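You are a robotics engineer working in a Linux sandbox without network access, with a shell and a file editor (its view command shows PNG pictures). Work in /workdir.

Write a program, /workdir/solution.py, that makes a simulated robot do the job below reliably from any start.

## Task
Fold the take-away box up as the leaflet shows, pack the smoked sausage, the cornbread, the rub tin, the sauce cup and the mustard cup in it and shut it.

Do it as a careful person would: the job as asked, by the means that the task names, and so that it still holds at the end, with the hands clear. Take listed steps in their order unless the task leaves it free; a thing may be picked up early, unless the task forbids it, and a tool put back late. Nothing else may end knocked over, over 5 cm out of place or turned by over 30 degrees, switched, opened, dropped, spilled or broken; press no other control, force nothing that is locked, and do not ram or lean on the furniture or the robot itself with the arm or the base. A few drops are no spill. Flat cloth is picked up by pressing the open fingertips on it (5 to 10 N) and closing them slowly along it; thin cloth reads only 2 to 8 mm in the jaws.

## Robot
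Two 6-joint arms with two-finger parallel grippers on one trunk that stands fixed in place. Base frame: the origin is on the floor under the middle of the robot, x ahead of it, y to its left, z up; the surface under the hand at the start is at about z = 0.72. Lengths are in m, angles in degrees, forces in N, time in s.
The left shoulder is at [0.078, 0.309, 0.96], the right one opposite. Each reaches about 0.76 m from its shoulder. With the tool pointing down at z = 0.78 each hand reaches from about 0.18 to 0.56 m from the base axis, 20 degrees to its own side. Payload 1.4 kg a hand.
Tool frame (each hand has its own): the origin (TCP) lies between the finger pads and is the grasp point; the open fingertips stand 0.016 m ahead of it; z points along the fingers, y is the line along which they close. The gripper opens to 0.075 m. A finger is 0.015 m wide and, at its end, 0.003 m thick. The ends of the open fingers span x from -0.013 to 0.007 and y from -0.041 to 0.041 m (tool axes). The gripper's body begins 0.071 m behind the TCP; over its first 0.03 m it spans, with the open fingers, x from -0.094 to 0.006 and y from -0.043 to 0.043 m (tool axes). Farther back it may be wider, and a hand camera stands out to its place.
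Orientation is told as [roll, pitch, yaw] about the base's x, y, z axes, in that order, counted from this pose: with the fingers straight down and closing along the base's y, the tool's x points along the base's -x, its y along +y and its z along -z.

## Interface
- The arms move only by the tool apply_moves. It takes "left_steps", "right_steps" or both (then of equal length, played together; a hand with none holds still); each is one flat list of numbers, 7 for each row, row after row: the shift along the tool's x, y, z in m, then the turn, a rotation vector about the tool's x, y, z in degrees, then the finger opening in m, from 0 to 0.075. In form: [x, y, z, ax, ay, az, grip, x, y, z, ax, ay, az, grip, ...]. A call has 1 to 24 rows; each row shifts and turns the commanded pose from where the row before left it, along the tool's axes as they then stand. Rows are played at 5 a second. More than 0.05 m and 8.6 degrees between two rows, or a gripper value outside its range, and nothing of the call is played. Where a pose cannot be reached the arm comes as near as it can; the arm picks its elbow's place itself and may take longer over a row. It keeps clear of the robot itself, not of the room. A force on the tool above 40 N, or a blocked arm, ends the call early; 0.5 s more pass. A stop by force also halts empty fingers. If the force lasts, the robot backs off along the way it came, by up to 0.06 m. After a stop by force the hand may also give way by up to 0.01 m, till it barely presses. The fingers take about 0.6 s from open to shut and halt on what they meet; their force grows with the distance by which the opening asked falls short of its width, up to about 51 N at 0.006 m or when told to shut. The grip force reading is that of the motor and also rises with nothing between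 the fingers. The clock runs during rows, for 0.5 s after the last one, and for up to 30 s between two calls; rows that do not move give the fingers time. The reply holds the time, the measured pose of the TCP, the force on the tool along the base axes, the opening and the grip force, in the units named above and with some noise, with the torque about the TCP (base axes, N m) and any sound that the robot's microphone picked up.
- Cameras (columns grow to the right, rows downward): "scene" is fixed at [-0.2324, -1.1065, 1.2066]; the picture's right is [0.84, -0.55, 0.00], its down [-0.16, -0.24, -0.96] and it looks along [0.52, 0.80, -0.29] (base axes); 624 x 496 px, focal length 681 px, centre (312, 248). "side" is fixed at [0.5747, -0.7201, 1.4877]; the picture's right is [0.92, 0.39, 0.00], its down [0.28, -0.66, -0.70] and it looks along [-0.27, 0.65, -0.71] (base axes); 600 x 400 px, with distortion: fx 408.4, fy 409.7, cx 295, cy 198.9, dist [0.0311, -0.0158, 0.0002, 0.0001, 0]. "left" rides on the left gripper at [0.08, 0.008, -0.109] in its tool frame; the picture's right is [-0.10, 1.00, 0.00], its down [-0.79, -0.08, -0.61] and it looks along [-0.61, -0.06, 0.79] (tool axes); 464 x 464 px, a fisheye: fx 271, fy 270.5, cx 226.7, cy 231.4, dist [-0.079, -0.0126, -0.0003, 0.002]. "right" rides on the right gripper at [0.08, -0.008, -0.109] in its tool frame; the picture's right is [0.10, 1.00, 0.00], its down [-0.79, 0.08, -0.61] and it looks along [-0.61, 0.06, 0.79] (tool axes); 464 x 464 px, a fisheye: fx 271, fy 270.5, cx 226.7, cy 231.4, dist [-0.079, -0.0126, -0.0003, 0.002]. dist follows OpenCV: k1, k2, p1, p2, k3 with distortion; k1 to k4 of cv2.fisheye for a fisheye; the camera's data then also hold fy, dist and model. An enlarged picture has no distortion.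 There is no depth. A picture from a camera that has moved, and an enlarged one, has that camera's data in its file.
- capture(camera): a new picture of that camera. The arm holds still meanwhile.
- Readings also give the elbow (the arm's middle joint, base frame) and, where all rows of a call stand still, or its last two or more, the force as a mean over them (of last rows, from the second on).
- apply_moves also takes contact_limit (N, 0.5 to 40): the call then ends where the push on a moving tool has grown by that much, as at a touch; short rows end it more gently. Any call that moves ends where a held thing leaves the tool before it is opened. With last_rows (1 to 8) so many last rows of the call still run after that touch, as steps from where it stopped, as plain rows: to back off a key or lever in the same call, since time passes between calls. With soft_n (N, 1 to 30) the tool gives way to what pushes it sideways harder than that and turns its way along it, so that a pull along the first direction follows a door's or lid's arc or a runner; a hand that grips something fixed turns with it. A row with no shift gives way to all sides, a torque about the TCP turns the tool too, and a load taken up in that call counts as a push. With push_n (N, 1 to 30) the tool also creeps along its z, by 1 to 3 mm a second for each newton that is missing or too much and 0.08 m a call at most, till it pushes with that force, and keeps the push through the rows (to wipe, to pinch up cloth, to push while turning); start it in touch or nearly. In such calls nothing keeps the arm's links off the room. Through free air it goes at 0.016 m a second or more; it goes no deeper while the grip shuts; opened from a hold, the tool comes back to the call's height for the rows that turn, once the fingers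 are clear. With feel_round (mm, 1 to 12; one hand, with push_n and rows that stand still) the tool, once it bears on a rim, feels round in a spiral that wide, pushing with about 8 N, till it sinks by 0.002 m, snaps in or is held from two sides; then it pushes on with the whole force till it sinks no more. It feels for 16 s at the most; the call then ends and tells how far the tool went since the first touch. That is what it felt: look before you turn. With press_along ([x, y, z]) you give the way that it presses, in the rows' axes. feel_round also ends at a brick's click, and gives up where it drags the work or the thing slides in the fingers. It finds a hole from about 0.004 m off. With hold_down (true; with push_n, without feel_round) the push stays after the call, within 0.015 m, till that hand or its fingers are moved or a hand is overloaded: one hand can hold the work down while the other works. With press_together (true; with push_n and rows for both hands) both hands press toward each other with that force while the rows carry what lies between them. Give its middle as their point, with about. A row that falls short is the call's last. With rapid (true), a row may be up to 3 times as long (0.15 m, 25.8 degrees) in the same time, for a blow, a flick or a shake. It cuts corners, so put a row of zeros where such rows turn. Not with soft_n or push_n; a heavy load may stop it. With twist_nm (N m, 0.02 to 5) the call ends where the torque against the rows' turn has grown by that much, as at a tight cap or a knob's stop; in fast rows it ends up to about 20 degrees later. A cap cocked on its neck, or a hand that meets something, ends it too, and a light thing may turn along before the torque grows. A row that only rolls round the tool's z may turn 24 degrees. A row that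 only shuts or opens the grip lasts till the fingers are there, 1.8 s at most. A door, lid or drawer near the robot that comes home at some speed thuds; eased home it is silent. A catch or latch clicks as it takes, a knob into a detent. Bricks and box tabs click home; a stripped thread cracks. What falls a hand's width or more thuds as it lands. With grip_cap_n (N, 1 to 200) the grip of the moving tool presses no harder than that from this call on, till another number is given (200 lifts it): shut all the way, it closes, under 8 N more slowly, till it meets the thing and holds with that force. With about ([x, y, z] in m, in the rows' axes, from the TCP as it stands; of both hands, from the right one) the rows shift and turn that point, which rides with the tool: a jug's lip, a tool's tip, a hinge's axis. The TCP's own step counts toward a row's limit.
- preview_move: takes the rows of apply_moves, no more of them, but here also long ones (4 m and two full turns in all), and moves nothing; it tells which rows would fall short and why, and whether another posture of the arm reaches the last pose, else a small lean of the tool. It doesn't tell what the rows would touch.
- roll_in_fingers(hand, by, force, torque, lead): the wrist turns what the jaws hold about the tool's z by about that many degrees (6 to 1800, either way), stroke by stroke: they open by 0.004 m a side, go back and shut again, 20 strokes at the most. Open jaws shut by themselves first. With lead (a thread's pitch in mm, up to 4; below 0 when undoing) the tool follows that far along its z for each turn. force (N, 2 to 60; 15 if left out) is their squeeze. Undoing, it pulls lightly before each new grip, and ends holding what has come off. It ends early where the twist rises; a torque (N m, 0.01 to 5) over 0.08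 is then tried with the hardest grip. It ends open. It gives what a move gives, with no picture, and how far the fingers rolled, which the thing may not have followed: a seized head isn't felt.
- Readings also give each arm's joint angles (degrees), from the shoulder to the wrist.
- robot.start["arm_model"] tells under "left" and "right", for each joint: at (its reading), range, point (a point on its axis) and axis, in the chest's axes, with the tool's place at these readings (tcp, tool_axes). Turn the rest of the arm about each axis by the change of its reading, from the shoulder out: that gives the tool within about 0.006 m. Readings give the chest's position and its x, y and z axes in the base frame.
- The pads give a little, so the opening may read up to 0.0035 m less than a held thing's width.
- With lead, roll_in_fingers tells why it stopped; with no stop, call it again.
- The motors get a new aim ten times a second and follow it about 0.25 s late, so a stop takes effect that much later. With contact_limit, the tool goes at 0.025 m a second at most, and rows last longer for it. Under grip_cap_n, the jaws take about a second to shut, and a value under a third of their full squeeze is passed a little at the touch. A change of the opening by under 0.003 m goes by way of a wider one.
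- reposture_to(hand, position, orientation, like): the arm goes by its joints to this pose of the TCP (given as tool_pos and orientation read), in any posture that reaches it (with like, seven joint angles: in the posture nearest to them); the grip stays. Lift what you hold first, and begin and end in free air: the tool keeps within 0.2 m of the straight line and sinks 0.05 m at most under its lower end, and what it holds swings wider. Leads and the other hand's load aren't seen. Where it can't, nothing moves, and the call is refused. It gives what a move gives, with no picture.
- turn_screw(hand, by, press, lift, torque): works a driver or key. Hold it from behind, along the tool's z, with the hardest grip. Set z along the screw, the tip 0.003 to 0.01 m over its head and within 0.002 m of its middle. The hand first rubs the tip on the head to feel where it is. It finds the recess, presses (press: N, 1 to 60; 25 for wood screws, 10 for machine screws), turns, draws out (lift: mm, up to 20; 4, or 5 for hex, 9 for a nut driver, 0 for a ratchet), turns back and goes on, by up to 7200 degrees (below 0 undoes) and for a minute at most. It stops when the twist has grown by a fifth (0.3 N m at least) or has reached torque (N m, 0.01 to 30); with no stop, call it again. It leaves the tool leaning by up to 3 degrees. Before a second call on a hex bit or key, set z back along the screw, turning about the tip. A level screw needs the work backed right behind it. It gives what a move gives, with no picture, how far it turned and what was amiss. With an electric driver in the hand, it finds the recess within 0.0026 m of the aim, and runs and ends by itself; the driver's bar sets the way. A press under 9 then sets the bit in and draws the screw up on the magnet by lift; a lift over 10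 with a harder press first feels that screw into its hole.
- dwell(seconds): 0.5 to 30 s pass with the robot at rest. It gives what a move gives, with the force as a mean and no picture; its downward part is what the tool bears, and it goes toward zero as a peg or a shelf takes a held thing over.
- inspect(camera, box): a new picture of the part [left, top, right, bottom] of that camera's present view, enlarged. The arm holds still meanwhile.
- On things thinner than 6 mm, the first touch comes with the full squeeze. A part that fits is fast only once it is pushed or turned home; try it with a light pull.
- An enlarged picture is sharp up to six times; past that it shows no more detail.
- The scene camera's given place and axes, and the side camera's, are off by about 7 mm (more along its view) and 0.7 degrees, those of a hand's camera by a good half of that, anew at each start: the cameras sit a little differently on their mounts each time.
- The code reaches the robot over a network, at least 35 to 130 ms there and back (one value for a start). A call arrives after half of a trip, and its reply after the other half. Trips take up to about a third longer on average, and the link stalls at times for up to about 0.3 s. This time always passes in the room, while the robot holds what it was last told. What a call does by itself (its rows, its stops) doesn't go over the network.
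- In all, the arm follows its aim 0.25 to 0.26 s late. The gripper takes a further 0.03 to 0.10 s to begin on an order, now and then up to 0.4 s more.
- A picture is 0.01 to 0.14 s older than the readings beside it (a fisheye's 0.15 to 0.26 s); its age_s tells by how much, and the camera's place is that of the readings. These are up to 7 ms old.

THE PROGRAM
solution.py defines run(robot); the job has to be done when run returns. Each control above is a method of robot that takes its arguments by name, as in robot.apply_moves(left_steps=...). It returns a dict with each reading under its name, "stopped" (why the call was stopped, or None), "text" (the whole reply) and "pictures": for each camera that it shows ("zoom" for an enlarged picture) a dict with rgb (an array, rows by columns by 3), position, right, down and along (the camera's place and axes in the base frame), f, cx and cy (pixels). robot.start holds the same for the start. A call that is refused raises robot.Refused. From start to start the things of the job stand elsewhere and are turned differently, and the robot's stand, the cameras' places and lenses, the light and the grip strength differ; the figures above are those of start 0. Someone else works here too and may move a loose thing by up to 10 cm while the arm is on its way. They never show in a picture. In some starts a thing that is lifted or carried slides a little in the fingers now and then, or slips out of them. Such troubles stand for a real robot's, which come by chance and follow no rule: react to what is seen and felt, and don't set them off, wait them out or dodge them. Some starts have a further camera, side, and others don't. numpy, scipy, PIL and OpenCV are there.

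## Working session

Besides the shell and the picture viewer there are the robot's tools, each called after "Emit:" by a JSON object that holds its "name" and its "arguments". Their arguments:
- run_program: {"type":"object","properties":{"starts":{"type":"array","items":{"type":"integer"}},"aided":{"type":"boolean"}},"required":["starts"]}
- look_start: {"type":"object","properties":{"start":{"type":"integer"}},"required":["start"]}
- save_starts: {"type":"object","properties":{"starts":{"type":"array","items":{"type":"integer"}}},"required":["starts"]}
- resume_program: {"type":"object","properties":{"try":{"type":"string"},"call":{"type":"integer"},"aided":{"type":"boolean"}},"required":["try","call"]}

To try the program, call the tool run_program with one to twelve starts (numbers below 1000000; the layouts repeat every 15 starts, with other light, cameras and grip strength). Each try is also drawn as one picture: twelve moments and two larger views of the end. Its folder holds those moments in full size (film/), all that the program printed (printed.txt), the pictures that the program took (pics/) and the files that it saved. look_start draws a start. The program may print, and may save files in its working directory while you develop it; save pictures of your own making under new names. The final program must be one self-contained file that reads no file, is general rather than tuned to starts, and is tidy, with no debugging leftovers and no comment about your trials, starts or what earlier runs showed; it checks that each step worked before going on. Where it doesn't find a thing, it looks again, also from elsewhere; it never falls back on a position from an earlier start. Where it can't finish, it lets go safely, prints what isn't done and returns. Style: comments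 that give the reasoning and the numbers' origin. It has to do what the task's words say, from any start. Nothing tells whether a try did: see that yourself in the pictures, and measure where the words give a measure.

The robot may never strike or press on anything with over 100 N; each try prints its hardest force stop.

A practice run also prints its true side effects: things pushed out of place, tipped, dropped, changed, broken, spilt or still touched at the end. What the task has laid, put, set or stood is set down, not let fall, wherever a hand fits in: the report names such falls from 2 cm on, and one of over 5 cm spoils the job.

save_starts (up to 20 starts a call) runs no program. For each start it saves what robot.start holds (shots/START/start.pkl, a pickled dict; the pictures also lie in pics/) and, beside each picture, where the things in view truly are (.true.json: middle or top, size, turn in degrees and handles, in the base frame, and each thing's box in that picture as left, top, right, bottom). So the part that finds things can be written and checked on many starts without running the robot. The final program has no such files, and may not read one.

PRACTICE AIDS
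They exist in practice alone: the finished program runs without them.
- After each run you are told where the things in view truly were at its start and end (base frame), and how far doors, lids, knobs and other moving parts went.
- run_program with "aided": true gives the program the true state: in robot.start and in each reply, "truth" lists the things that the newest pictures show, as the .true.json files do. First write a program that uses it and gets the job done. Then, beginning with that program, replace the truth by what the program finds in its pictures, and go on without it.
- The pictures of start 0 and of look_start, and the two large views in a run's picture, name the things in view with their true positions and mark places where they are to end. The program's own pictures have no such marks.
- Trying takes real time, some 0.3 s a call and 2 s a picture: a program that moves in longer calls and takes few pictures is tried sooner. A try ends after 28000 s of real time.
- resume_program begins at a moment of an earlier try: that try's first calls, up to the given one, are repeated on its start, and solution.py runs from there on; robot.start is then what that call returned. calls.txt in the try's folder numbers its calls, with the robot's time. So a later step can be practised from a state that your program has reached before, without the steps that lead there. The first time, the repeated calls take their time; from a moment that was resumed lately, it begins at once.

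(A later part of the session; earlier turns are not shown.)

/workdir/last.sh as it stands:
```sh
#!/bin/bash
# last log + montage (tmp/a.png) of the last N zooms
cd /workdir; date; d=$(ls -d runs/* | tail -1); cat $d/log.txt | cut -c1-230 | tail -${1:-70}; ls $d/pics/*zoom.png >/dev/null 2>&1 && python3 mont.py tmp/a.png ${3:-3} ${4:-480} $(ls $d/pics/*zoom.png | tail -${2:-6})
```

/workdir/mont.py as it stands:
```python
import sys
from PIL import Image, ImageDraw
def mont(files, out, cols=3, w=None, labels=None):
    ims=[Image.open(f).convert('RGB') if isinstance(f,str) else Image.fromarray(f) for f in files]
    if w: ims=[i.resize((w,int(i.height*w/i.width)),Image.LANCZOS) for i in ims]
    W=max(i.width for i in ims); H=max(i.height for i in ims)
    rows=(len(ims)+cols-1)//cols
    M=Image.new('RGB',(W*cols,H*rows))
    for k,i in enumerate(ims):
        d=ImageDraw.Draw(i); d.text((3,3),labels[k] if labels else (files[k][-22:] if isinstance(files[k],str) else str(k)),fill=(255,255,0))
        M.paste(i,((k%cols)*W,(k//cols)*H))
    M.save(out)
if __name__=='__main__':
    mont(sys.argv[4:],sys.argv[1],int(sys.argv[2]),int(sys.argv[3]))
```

```bash
cd /workdir && wc -l src/*.py t20.py solution.py && cat t20.py && cat src/late.py
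```

```text
   179 src/arm.py
    40 src/box.py
   107 src/cam.py
    92 src/dev.py
   628 src/job.py
    96 src/kin.py
   251 src/late.py
   159 src/main.py
   148 src/plan.py
   175 src/see.py
    21 t20.py
  1897 solution.py
  3793 total
def main(robot):
    job,rig,L,R=begin(robot); st=job.__dict__.get('stage',0)
    def pack(n):
        rig.run(); snap(job,(0,0,0),.3); T=rig.robot.truth
        job.__dict__.setdefault('goods',{}); D=job.B@inv(true_B(job)); at=lambda n:apply(D,T[n]['centre'])
        for k,g in GOODS.items():
            if k not in job.goods: job.goods[k]=(pose(at(k),RZ(T[k]['yaw'])),np.array([g[2],g[0],g[1]])/2)
        job.angles.update(true_angles(job))
        best=job.plan_pack(n,at(n)[:2],T[n]['yaw']); log('PLAN',n,best[0])
        try:
            if best[0]<30: job.pack(n,best[1])
        except Trouble as e: log('TROUBLE',e); job.recover()
    def once(part):
        job.do(*job.choose([part],[])); snap(job,half=.2); job.note(part); job.angles.update(true_angles(job))
    def turn():
        job.choose(['wings'],[('shut',{**job.angles,'back':88,'lid':64,'wing+':90,'wing-':90})])
    steps=[0]*4+[lambda:(job.fold_up(1),job.fold_up(4)),lambda:job.fold_up(5),lambda:once('raise'),lambda:once('swing'),turn]+[lambda n=n:pack(n) for n in GOODS]
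    steps+=[lambda:job.squeeze_wings(*job.choose(['wings'],[])[1]),lambda:job.shut_lid(*job.plan('shut')[1:])]
    for i in range(st,len(steps)):
        steps[i]()
        job.stage=i+1; mark(job,'s%d'%(i+1))


# ---------------------------------------------------------------- the lid, and packing

LID = 0.168
# Width between the jaws, height, length, and place in the box: two rows with room for the fingers between them.
GOODS = {'smoked sausage': (0.022, 0.022, 0.1, (-0.028, -0.035)), 'cornbread': (0.046, 0.027, 0.046, (0.055, -0.03)),
         'rub tin': (0.049, 0.022, 0.049, (0, 0.033)), 'sauce cup': (0.044, 0.028, 0.044, (0.056, 0.033)),
         'mustard cup': (0.044, 0.028, 0.044, (-0.056, 0.033))}
BOARD = 0.728
HELD = 115
SQUEEZED = 100
ENTERED = 64


class Packer(Folder):
    def with_grip(self, plans, card):
        """The best of these plans together with a way for the other hand to hold the box by a side wall."""
        if not plans:
            return NOTHING
        other, grips = self.rig.other(plans[0].arm), []
        for name in ('side+', 'side-'):
            for y in (0.01, -0.02, -0.045):
                T = self.wall_grips(name, y)
                T = np.stack([T @ pose([0, 0, -0.06]), T], 1)
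                grips += options(other, T, 0.03, 0.5 * (1 - T[:, 0, 2, 2] ** 2) + 5 * (0.01 - y), [card(name)] * 2, self.fixed, 14, self.B)
        return pair(plans, grips)

    def take_hold(self, hold):
        self.look(hold.arm)
        hold.arm.line(self.B @ hold.T[1], v=0.1)
        self.rig.settle(hold.arm)
        hold.arm.stay(1, grip=0.0).stay(2, push=-7 * UP, at=TIP)
        self.rig.run()
        self.note('hold', hold.arm)
        if not 0.001 < hold.arm.width < 0.006:
            raise Trouble('the %s hand has missed the side wall' % hold.arm.side)

    def let_go(self, hold):
        hold.arm.stay(2, push=0 * UP).stay(1, grip=0.02).line(self.B @ hold.T[0])
        self.rig.run()

    def flap_poses(self, R, backs):
        """Tool poses that hold the flap while back wall and lid turn up together by these angles."""
        flap = np.array([self.B @ unfold({**self.angles, 'back': back})['flap'] for back in backs])
        return flap @ tip_at(np.array([0, 0.33, CARD / 2]), R)[..., None, :, :]

    def plan_raise(self, end=48):
        R = (RZ([0, 15, -15, 30, -30, 45, -45])[:, None] @ RX(90) @ RZ([0, 180])).reshape(-1, 3, 3)
        backs = np.linspace(self.angles['back'], end, 4)
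        T = self.flap_poses(R, backs)
        T = np.concatenate([T[:, :1] @ pose([0, 0, -0.06]), T], 1)
        card, best = [self.card(['flap'], back=a) for a in backs[[0, *range(4)]]], NOTHING
        for arm in self.rig.arms:
            lifts = options(arm, T, np.r_[0.04, 0.04, [0.003] * 3], 1 - R[:, 1, 2] ** 2, card, self.fixed, frame=self.B)
            for lift in lifts:
                lift.choice = R[lift.index]
            best = min(best, self.with_grip(lifts, lambda name: self.card([name], back=end)), key=lambda b: b[0])
        return best

    def raise_lid(self, lift, hold, end=48):
        """Lifts the lid by its standing flap, far enough for a finger to get behind it afterwards. The back wall's
        crease has to give first, or it stays the stiffer of the two."""
        arm = lift.arm
        self.bring(hold, lift)
        self.take_hold(hold)
        self.look(arm)
        T = self.flap_poses(lift.choice, np.linspace(self.angles['back'], end, 13))
        arm.line(T[0], v=0.1)
        self.rig.settle(arm)
        arm.stay(1, grip=0.0)
        for U in T[1:]:
            arm.line(U, n=1)
        self.rig.run()
        snap(self, (0, .1, .05), .2); self.note('raised', arm, hold.arm)
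        self.rig.call('dwell', seconds=3)
        for U in T[-2:5:-1]:
            arm.line(U, n=1)
        arm.stay(1, grip=0.04).shift(-0.05 * arm.aim[:3, 2])
        self.rig.run()
        self.let_go(hold)
        self.measure(arm, 'lid')

    def lid_states(self, totals):
        """The two creases on their way to making these angles together: the back wall goes first, till it meets the sides."""
        back, lid = self.angles['back'], self.angles['lid']
        backs = np.minimum(back + 0.7 * (totals - back - lid), 90)
        return [dict(back=back, lid=total - back) for total, back in zip(totals, backs)]

    def lid_stroke(self, R, totals):
        """The open jaws straddle the lid's edge and its flap. The rear finger pushes back wall and lid up and over; the front
        finger squeezes the flap in past the front wall. For the angles that the two creases make together: the tool's
        poses for each orientation R (box frame), and the openings."""
        T, widths = [], np.interp(totals, [155, 159, 170, 175], [OPEN, 0.053, 0.053, OPEN])
        for total, state, width in zip(totals, self.lid_states(totals), widths):
            tilt = self.B[:3, :3] @ RX(np.interp(total, [HELD, 150, 168, 176], [0, 15, 15, -4]))
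            overlap = np.interp(total, [30, 60, HELD, 150], [0.02, 0.03, 0.03, 0.048])
            rear = self.sweep(self.hinge('lid', **state), tilt @ R, LID, [state['lid']], overlap=overlap, thick=0.0015)[:, 0]
            T.append(pose(-tilt[:, 1] * (width / 2 + 0.0015)) @ rear)
        return np.stack(T, 1), widths

    def lid_options(self, arm, end):
        leans, spins = np.array([(lean, spin) for lean in (0, 12, -12, 24, -24, 36, -36) for spin in (0, 180, 12, 192, -12, 168)]).T
        R, first = RY(leans) @ RZ(spins) @ DOWN, self.angles['back'] + self.angles['lid']
        totals = np.linspace(first, end, 4)
        T, widths = self.lid_stroke(R, totals)
        ready = pose(0.014 * self.B[:3, 1] * (first < HELD)) @ T[:, :1]
        T = np.concatenate([pose(0.07 * UP) @ ready, ready, T], 1)
        card = [self.card(['lid', 'flap', 'top', 'front', 'inner'], **state) for state in self.lid_states(totals[[0, 0, 0, 1, 2, 3]])]
        strokes = options(arm, T, np.r_[OPEN, OPEN, widths], (leans / 40) ** 2 + 0.7 * (spins % 180 > 0), card, self.fixed, frame=self.B)
        for stroke in strokes:
            stroke.choice = R[stroke.index]
        return strokes

    def plan_swing(self):
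        state = self.lid_states(np.array([HELD]))[0]
        return min((self.with_grip(self.lid_options(arm, HELD), lambda name: self.card([name], **state)) for arm in self.rig.arms), key=lambda b: b[0])

    def swing_lid(self, stroke, hold):
        """Pushes the back wall up against the sides, and holds it there while its crease sets."""
        arm, behind = stroke.arm, pose(0.014 * self.B[:3, 1])
        self.bring(hold, stroke)
        self.take_hold(hold)
        self.measure(arm, 'lid')
        totals = np.arange(HELD, self.angles['back'] + self.angles['lid'] - 2, -5.0)[::-1]
        (T,), _ = self.lid_stroke(stroke.choice[None], totals)
        arm.line(pose(0.06 * UP) @ behind @ T[0]).line(behind @ T[0], v=0.1).line(T[0], v=0.05)
        for U in T[1:]:
            arm.line(U, n=1)
        self.rig.run()
        self.note('swung', arm)
        self.rig.call('dwell', seconds=6)
        for U in T[totals > 58][-2::-2]:
            arm.line(U, n=1)
        arm.line(behind @ arm.aim).shift(0.07 * UP)
        self.rig.run()
        self.let_go(hold)
        self.angles.update(back=48, lid=9)
        self.measure(arm, 'lid')

    def wing_stroke(self, name, R, n):
        """n tool poses for each orientation R, at which a fingertip takes the lid over by a wing, and the creases' angles at
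        each. The wing is squeezed in only as the lid begins to resist, which else would run away from the finger."""
        first, wing = self.angles['back'] + self.angles['lid'], self.angles[name]
        totals = np.linspace(first, 90 + ENTERED, n)
        wings = np.interp(totals, [first, first + 12, max(120, first + 24)], [wing - 10, wing + 5, SQUEEZED])
        states = [{**state, name: wing} for state, wing in zip(self.lid_states(totals), wings)]
        along = 0.02 * np.sign(PANELS[name][2][0])
        return np.concatenate([self.sweep(self.hinge(name, **state), R, REACH['wing'], [state[name]], along) for state in states], 1), states

    def plan_wings(self):
        strokes, local = {}, self.B[:3, :3].T @ ATTITUDES
        for name in ('wing+', 'wing-'):
            out = PANELS[name][2][0]
            # The hand has to lean out farther than the wing leans in, by the slope of the flank that is turned to it.
            spare = np.degrees(np.arcsin(-out * local[:, 0, 2])) - 14 * np.abs(local[:, 0, 1]) - 45 * np.maximum(out * local[:, 0, 0], 0)
            use = (spare > 14) & (np.arange(len(spare)) % (1 + self.rough) == 0)
            T, states = self.wing_stroke(name, ATTITUDES[use], 5)
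            T = np.concatenate([pose(0.04 * UP + 0.03 * out * self.B[:3, 0]) @ T[:, :1], T], 1)
            card = [self.card(['wing+', 'wing-'], **state) for state in states[:1] + states]
            for arm in self.rig.arms:
                strokes[name, arm] = options(arm, T, 0.0, (LEAN[use] / 60) ** 2 + np.maximum(24 - spare[use], 0) / 10, card, self.fixed, 20, self.B)
        return min((pair(strokes['wing+', arm], strokes['wing-', self.rig.other(arm)]) for arm in self.rig.arms), key=lambda b: b[0])

    def squeeze_wings(self, *strokes):
        """Both hands squeeze the wings in and take the lid over by them, till the wings are between the side walls."""
        self.bring(*strokes)
        self.measure(strokes[0].arm, 'lid')
        arms, ways = [stroke.arm for stroke in strokes], []
        for name, stroke in zip(('wing+', 'wing-'), strokes):
            (T,), states = self.wing_stroke(name, (self.B @ stroke.T[1])[None, :3, :3], 25)
            ways.append((stroke.arm, T, PANELS[name][2][0] * self.B[:3, 0], [0.1 * max(state[name] - self.angles[name], 0) for state in states]))
            stroke.arm.line(T[0], v=0.1)
        self.rig.settle(*arms)
        snap(self, (0, .04, .08), .18); self.note('ready', *arms)
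        for i in range(1, len(states)):
            for arm, T, out, forces in ways:
                arm.line(T[i], n=1, push=-min(forces[i], 4.5) * out, at=TIP)
            if i in (6, 12, 17, 20, 24):
                snap(self, (0, .04, .08), .18); self.note('%.0f %.0f' % (states[i]['back'], states[i]['lid']), *arms)
        for arm, T, out, _ in ways:
            arm.stay(2, push=0 * UP).shift(0.02 * out, n=3).shift(0.06 * UP, n=3)
        self.rig.run()
        self.rig.call('dwell', seconds=3)
        snap(self, (0, .04, .08), .18)
        self.angles.update(back=88, lid=ENTERED)
        self.measure(arms[0], 'lid')

    def plan_shut(self):
        return alone([stroke for arm in self.rig.arms for stroke in self.lid_options(arm, 180)])

    def shut_lid(self, stroke):
        """Squeezes the flap in behind the front wall and presses the lid home; the wings' friction keeps it there."""
        arm = stroke.arm
        self.bring(stroke)
        self.measure(arm, 'lid')
        totals = np.arange(min(self.angles['back'] + self.angles['lid'], 154) - 3, 182, 1.5)
        (T,), widths = self.lid_stroke(stroke.choice[None], totals)
        self.approach(arm, T[0])
        for total, U, width in zip(totals, T, widths):
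            arm.line(U, n=1, grip=width, push=-np.interp(total, [150, 160, 178], [0, 3, 4]) * UP, at=TIP)
            if any(0 <= total - t < 1.5 for t in (154, 160, 165, 170, 176)):
                snap(self, (0, 0, .07), .13); self.note('%s' % total.round(), arm)
        arm.stay(3, push=-8 * UP).stay(3)
        snap(self, (0, 0, .05), .13); self.note('pressed', arm)
        self.rig.call('dwell', seconds=5)
        arm.stay(3, push=0 * UP).shift(0.1 * UP, v=0.05)
        snap(self, (0, 0, .05), .13); self.note('eased', arm)
        self.rig.call('dwell', seconds=25)
        snap(self, (0, 0, .05), .13)
        self.measure(arm, 'lid')

    def plan_pack(self, name, where, yaw):
        width, height, length, place = GOODS[name]
        spins = np.arange(0, 360, {'smoked sausage': 180, 'cornbread': 90}.get(name, 15))
        sunk = max(0.003, height - 0.02)
        ways, costs = [], []
        for lean in (0, 12, -12, 24, -24, 36, -36):
            for flip in (0, 180):
                pick = tip_at(np.array([*where, BOARD + sunk]), RZ(yaw + spins) @ RY(lean) @ DOWN)
                put = np.broadcast_to(self.B @ tip_at(np.array([*place, CARD + sunk]), RZ(flip) @ RY(lean) @ DOWN), pick.shape)
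                ways += list(np.stack([pose(0.09 * UP) @ pick, pick, put, pose(0.1 * UP) @ put], 1))
                costs += [(lean / 30) ** 2] * len(spins)
        ways, others = np.array(ways), [c for n, c in self.goods.items() if n != name]
        plans = []
        for arm in self.rig.arms:
            picks = {p.index: p for p in options(arm, ways[:, :2], OPEN, np.array(costs), [self.card() + others] * 2, self.fixed[:1], 400)}
            for put in options(arm, ways[:, :1:-1], width + 0.01, 0.0, [self.card(['floor']) + others] * 2, self.fixed[:1], 400, self.B):
                if put.index in picks:
                    pick = picks[put.index]
                    pick.put, pick.cost = put, pick.cost + put.cost + 0.1 * np.abs(pick.q[0] - put.q[0]).max()
                    plans.append(pick)
        return alone(plans)

    def pack(self, name, pick):
        arm, put, (width, height, length, place) = pick.arm, pick.put, GOODS[name]
        self.bring(pick)
        self.approach(arm, pick.T[1])
        self.rig.run(grip_cap_n=15)
        arm.stay(1, grip=0.0).line(pick.T[0], v=0.12)
        self.rig.run(); self.note('picked ' + name, arm)
        other = self.rig.other(arm)
        if arm_gap(put.C, balls(other.qd, other.s, other.grip)).min() < 0.05:
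            self.travel(other, self.home(other))
        self.travel(arm, put.q[0], margin=0.05)
        self.look(arm)
        self.approach(arm, self.B @ put.T[1])
        self.rig.run(); self.note('down', arm)
        arm.stay(1, grip=width + 0.01).line(self.B @ put.T[0], v=0.12)
        self.rig.run(grip_cap_n=200)
        self.goods[name] = (self.B @ pose([*place, CARD + height / 2]), np.array([length, width, height]) / 2)
```

Emit:
{"name": "resume_program", "arguments": {"try": "runs/055_start20", "call": 290, "aided": true}}

```text
start 20: the program ran to its end; ended at 1037 s after 240 calls; force stops 0; side effects: none; picture: runs/064_start20/film.png
truly, at the start (base frame, m): take-away box middle [0.45, -0.016, 0.721], turned -175.0 degrees; smoked sausage middle [0.361, 0.318, 0.739], turned 168.0 degrees; take-away box inside top [0.45, -0.018, 0.723], turned -175.0 degrees; cornbread middle [0.479, 0.293, 0.741], turned 78.0 degrees; rub tin middle [0.501, -0.447, 0.739], turned -97.0 degrees; sauce cup middle [0.332, -0.426, 0.742], turned -97.0 degrees; mustard cup middle [0.416, -0.437, 0.742], turned -97.0 degrees; take-away box right lid wing middle [0.352, -0.255, 0.721], turned to 0.0 degrees (shut 90.0, open 0.0); take-away box right back ear middle [0.332, -0.142, 0.721], turned to 0.0 degrees (shut 90.0, open 0.0); take-away box right front ear middle [0.313, 0.087, 0.721], turned to -0.0 degrees (shut 90.0, open 0.0); take-away box lid middle [0.469, -0.242, 0.721], turned to 0.0 degrees (shut 90.0, open 0.0); take-away box back wall middle [0.46, -0.132, 0.721], turned to -0.0 degrees (shut 90.0, open 0.0); take-away box right side middle [0.322, -0.027, 0.721], turned to 0.0 degrees (shut 90.0, open 0.0); take-away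 box lid flap middle [0.478, -0.347, 0.721], turned to 0.0 degrees (shut 90.0, open 0.0); take-away box front wall middle [0.44, 0.099, 0.721], turned to -0.0 degrees (shut 90.0, open 0.0); take-away box wall top middle [0.438, 0.129, 0.721], turned to -0.0 degrees (shut 90.0, open 0.0)
truly, at the end (base frame, m): take-away box middle [0.453, -0.022, 0.721], turned 159.0 degrees; smoked sausage middle [0.361, 0.318, 0.739], turned 168.0 degrees; take-away box inside top [0.453, -0.024, 0.723], turned 159.0 degrees; cornbread middle [0.479, 0.293, 0.741], turned 78.0 degrees; rub tin middle [0.501, -0.447, 0.739], turned -97.0 degrees; sauce cup middle [0.332, -0.426, 0.742], turned -97.0 degrees; mustard cup middle [0.416, -0.437, 0.742], turned -97.0 degrees; take-away box right front ear middle [0.417, 0.083, 0.747], turned to 89.6 degrees (shut 90.0, open 0.0); take-away box right side middle [0.359, 0.013, 0.748], turned to 91.4 degrees (shut 90.0, open 0.0); take-away box wall top middle [0.484, 0.058, 0.775], turned to 80.6 degrees (shut 90.0, open 0.0); take-away box inner wall middle [0.482, 0.055, 0.75], turned to 98.5 degrees (shut 90.0, open 0.0); take-away box front wall middle [0.485, 0.062, 0.748], turned to 89.6 degrees (shut 90.0, open 0.0); take-away box lid flap middle [0.353, -0.29, 0.822], turned to 80.6 degrees (shut 90.0, open 0.0); take-away box right back ear middle [0.357, -0.077, 0.747], turned to 91.5 degrees (shut 90.0, open 0.0); take-away box left front ear middle [0.551, 0.033, 0.747], turned to 89.6 degrees (shut 90.0, open 0.0); take-away box lid middle [0.377, -0.226, 0.764], turned to 20.0 degrees (shut 90.0, open 0.0)
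truly, parts that move: take-away box right lid wing turns from 90 (shut) to 0 (open) degrees: 0 at the start, 0 to 99.8 on the way, 48.1 at the end; take-away box right back ear turns from 90 (shut) to 0 (open) degrees: 0 at the start, 0 to 157.6 on the way, 91.5 at the end; take-away box right front ear turns from 90 (shut) to 0 (open) degrees: -0 at the start, -0 to 89.9 on the way, 89.6 at the end; take-away box lid turns from 90 (shut) to 0 (open) degrees: 0 at the start, -2.3 to 68.7 on the way, 20 at the end; take-away box back wall turns from 90 (shut) to 0 (open) degrees: -0 at the start, -0.9 to 8.9 on the way, 6 at the end; take-away box right side turns from 90 (shut) to 0 (open) degrees: 0 at the start, 0 to 91.5 on the way, 91.4 at the end; take-away box lid flap turns from 90 (shut) to 0 (open) degrees: 0 at the start, 0 to 144 on the way, 80.6 at the end; take-away box front wall turns from 90 (shut) to 0 (open) degrees: -0 at the start, -0.2 to 90.4 on the way, 89.6 at the end
```

```bash
cd /workdir && ./last.sh 70 12 4 400; tail -5 runs/064_start20/printed.txt
```

```text
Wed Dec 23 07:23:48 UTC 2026
  cheat [-7.  6.]
427 t859 measure wing- | wing-=27 
431 t865 pinned d23 w65 r -138,270,1/-76,271,1 e -1,-1,-1 F 0,-1,16 w63 g0 |  
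432 t867 rolled to 82 w49 r -108,270,27/-74,270,2 e 3,-2,-5 F -3,-0,10 w42 g0 | wing-=73 | dB 3,-1 -1
  look r 15 0.79 [-13.  -6.   0.] [-0.1  0.2  1.9]
  cheat [-4.  2.]
435 t871 measure wing- | wing-=33 
436 t874 pinned d25 w65 r -134,269,0/-71,269,1 e 2,-3,-2 F 1,-1,16 w63 g0 |  | dB 1,-2 -1
437 t876 rolled to 93 w45 r -103,268,24/-74,268,2 e 1,-4,-5 F -2,-1,11 w37 g3 | wing-=93 backE+=92 
  look r 16 0.80 [-6. -3. -0.] [ 0.1 -0.1  0.6]
440 t880 measure wing- | wing-=46 
PLAN wing+ 334.7 ['r']
PLACE 0.9 [0.52  0.082] 158.0
  look l 17 0.85 [-2. -3. -1.] [-0.1 -0.1  0.7]
449 t903 slid l -26,-111,34 e 1,0,-3 F -2,1,1 w2 g51 |  | dB -128,-97 -7
PLAN wing+ 0.8 ['r']
459 t915 closed r 80,244,6/145,244,4 e 1,2,1 F 0,2,15 w65 g4 |  
460 t921 shut P20-26 lean-24 r 89,249,3/150,250,2 e 7,5,-2 F 0,-4,13 w61 g8 |  
461 t924 rolled r 86,248,3/135,248,30 e 2,4,-5 F -1,2,28 w56 g9 | wing+=42 
466 t932 measure wing+ | wing+=20 
470 t938 pinned d21 w64 r 79,246,6/142,246,4 e 2,4,3 F 0,0,16 w63 g1 | wing+=18 
471 t940 rolled to 70 w53 r 80,249,5/118,248,33 e 1,7,-1 F 1,2,16 w47 g4 | wing+=70 | dB 1,-2 0
  look r 19 0.70 [0. 2. 0.] [-0.1  0.1  0.1]
474 t944 measure wing+ | wing+=33 
475 t948 pinned d25 w65 r 74,250,5/139,250,4 e 2,8,2 F 1,1,18 w66 g5 |  | dB -0,-2 -1
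476 t950 rolled to 92 w45 r 74,251,5/105,250,27 e 0,9,-2 F -1,2,16 w38 g0 | wing+=100 
  look r 16 0.64 [-3.  4. -0.] [ 0.1 -0.   0.6]
  cheat [2. 4.]
479 t954 measure wing+ | wing+=48 | dB 0,-3 0
MARK s6 479
PLAN raise 1.8 ['r', 'l']
  look l 9 0.82 [-0.  0.  0.] [ 0.  0. -0.]
486 t964 hold l 100,11,33 e -1,1,-1 F 2,-1,8 w2 g51 |  | dB -2,0 0
  look r 17 0.81 [-6.  3. -1.] [ 0.2 -0.   1.1]
493 t972 raised r -1,222,184 e -1,-2,2 F -0,5,-1 w2 g51 l 99,11,33 e -2,1,-1 F 2,0,9 w2 g51 | flap=76 lid=14 
  look r 11 0.73 [ 2.  1. -1.] [ 0.2 -0.2  1. ]
498 t982 measure lid | flap=80 lid=-2 
499 t982 raise |  
MARK s7 499
PLAN swing 107.2 ['l', 'r']
PLACE 1.5 [ 0.441 -0.019] 159.0
  look l 0 0.00 [0. 0. 0.] [0. 0. 0.]
509 t1002 slid l 130,133,36 e -1,-1,-1 F -1,-0,3 w2 g52 | back=9 | dB 33,125 3
  look l 0 0.00 [0. 0. 0.] [0. 0. 0.]
PLAN swing 1.6 ['r', 'l']
  look l 0 0.00 [0. 0. 0.] [0. 0. 0.]
520 t1016 hold l 100,-21,31 e -1,-1,-3 F -1,-2,4 w2 g51 |  
  look r 0 0.00 [0. 0. 0.] [0. 0. 0.]
522 t1018 measure lid |  
524 t1025 swung r -3,35,185/-2,-40,185 e -2,-2,5 F 2,3,-2 w75 g0 | back=6 
  look r 0 0.00 [0. 0. 0.] [0. 0. 0.]
529 t1037 measure lid | flap=81 lid=20 
530 t1037 swing |  
MARK s8 530
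PLAN wings inf []
PLACE inf
Traceback (most recent call last):
  File "solution.py", line 1874, in run
    try: main(robot)
         ~~~~^^^^^^^
  File "solution.py", line 1895, in main
    steps[i]()
    ~~~~~~~~^^
  File "solution.py", line 1891, in turn
    job.choose(['wings'],[('shut',{**job.angles,'back':88,'lid':64,'wing+':90,'wing-':90})])
    ~~~~~~~~~~^^^^^^^^^^^^^^^^^^^^^^^^^^^^^^^^^^^^^^^^^^^^^^^^^^^^^^^^^^^^^^^^^^^^^^^^^^^^^^
  File "solution.py", line 1722, in choose
    raise Trouble('no way is found to fold the ' + part)
<run_path>.Trouble: no way is found to fold the wings
```

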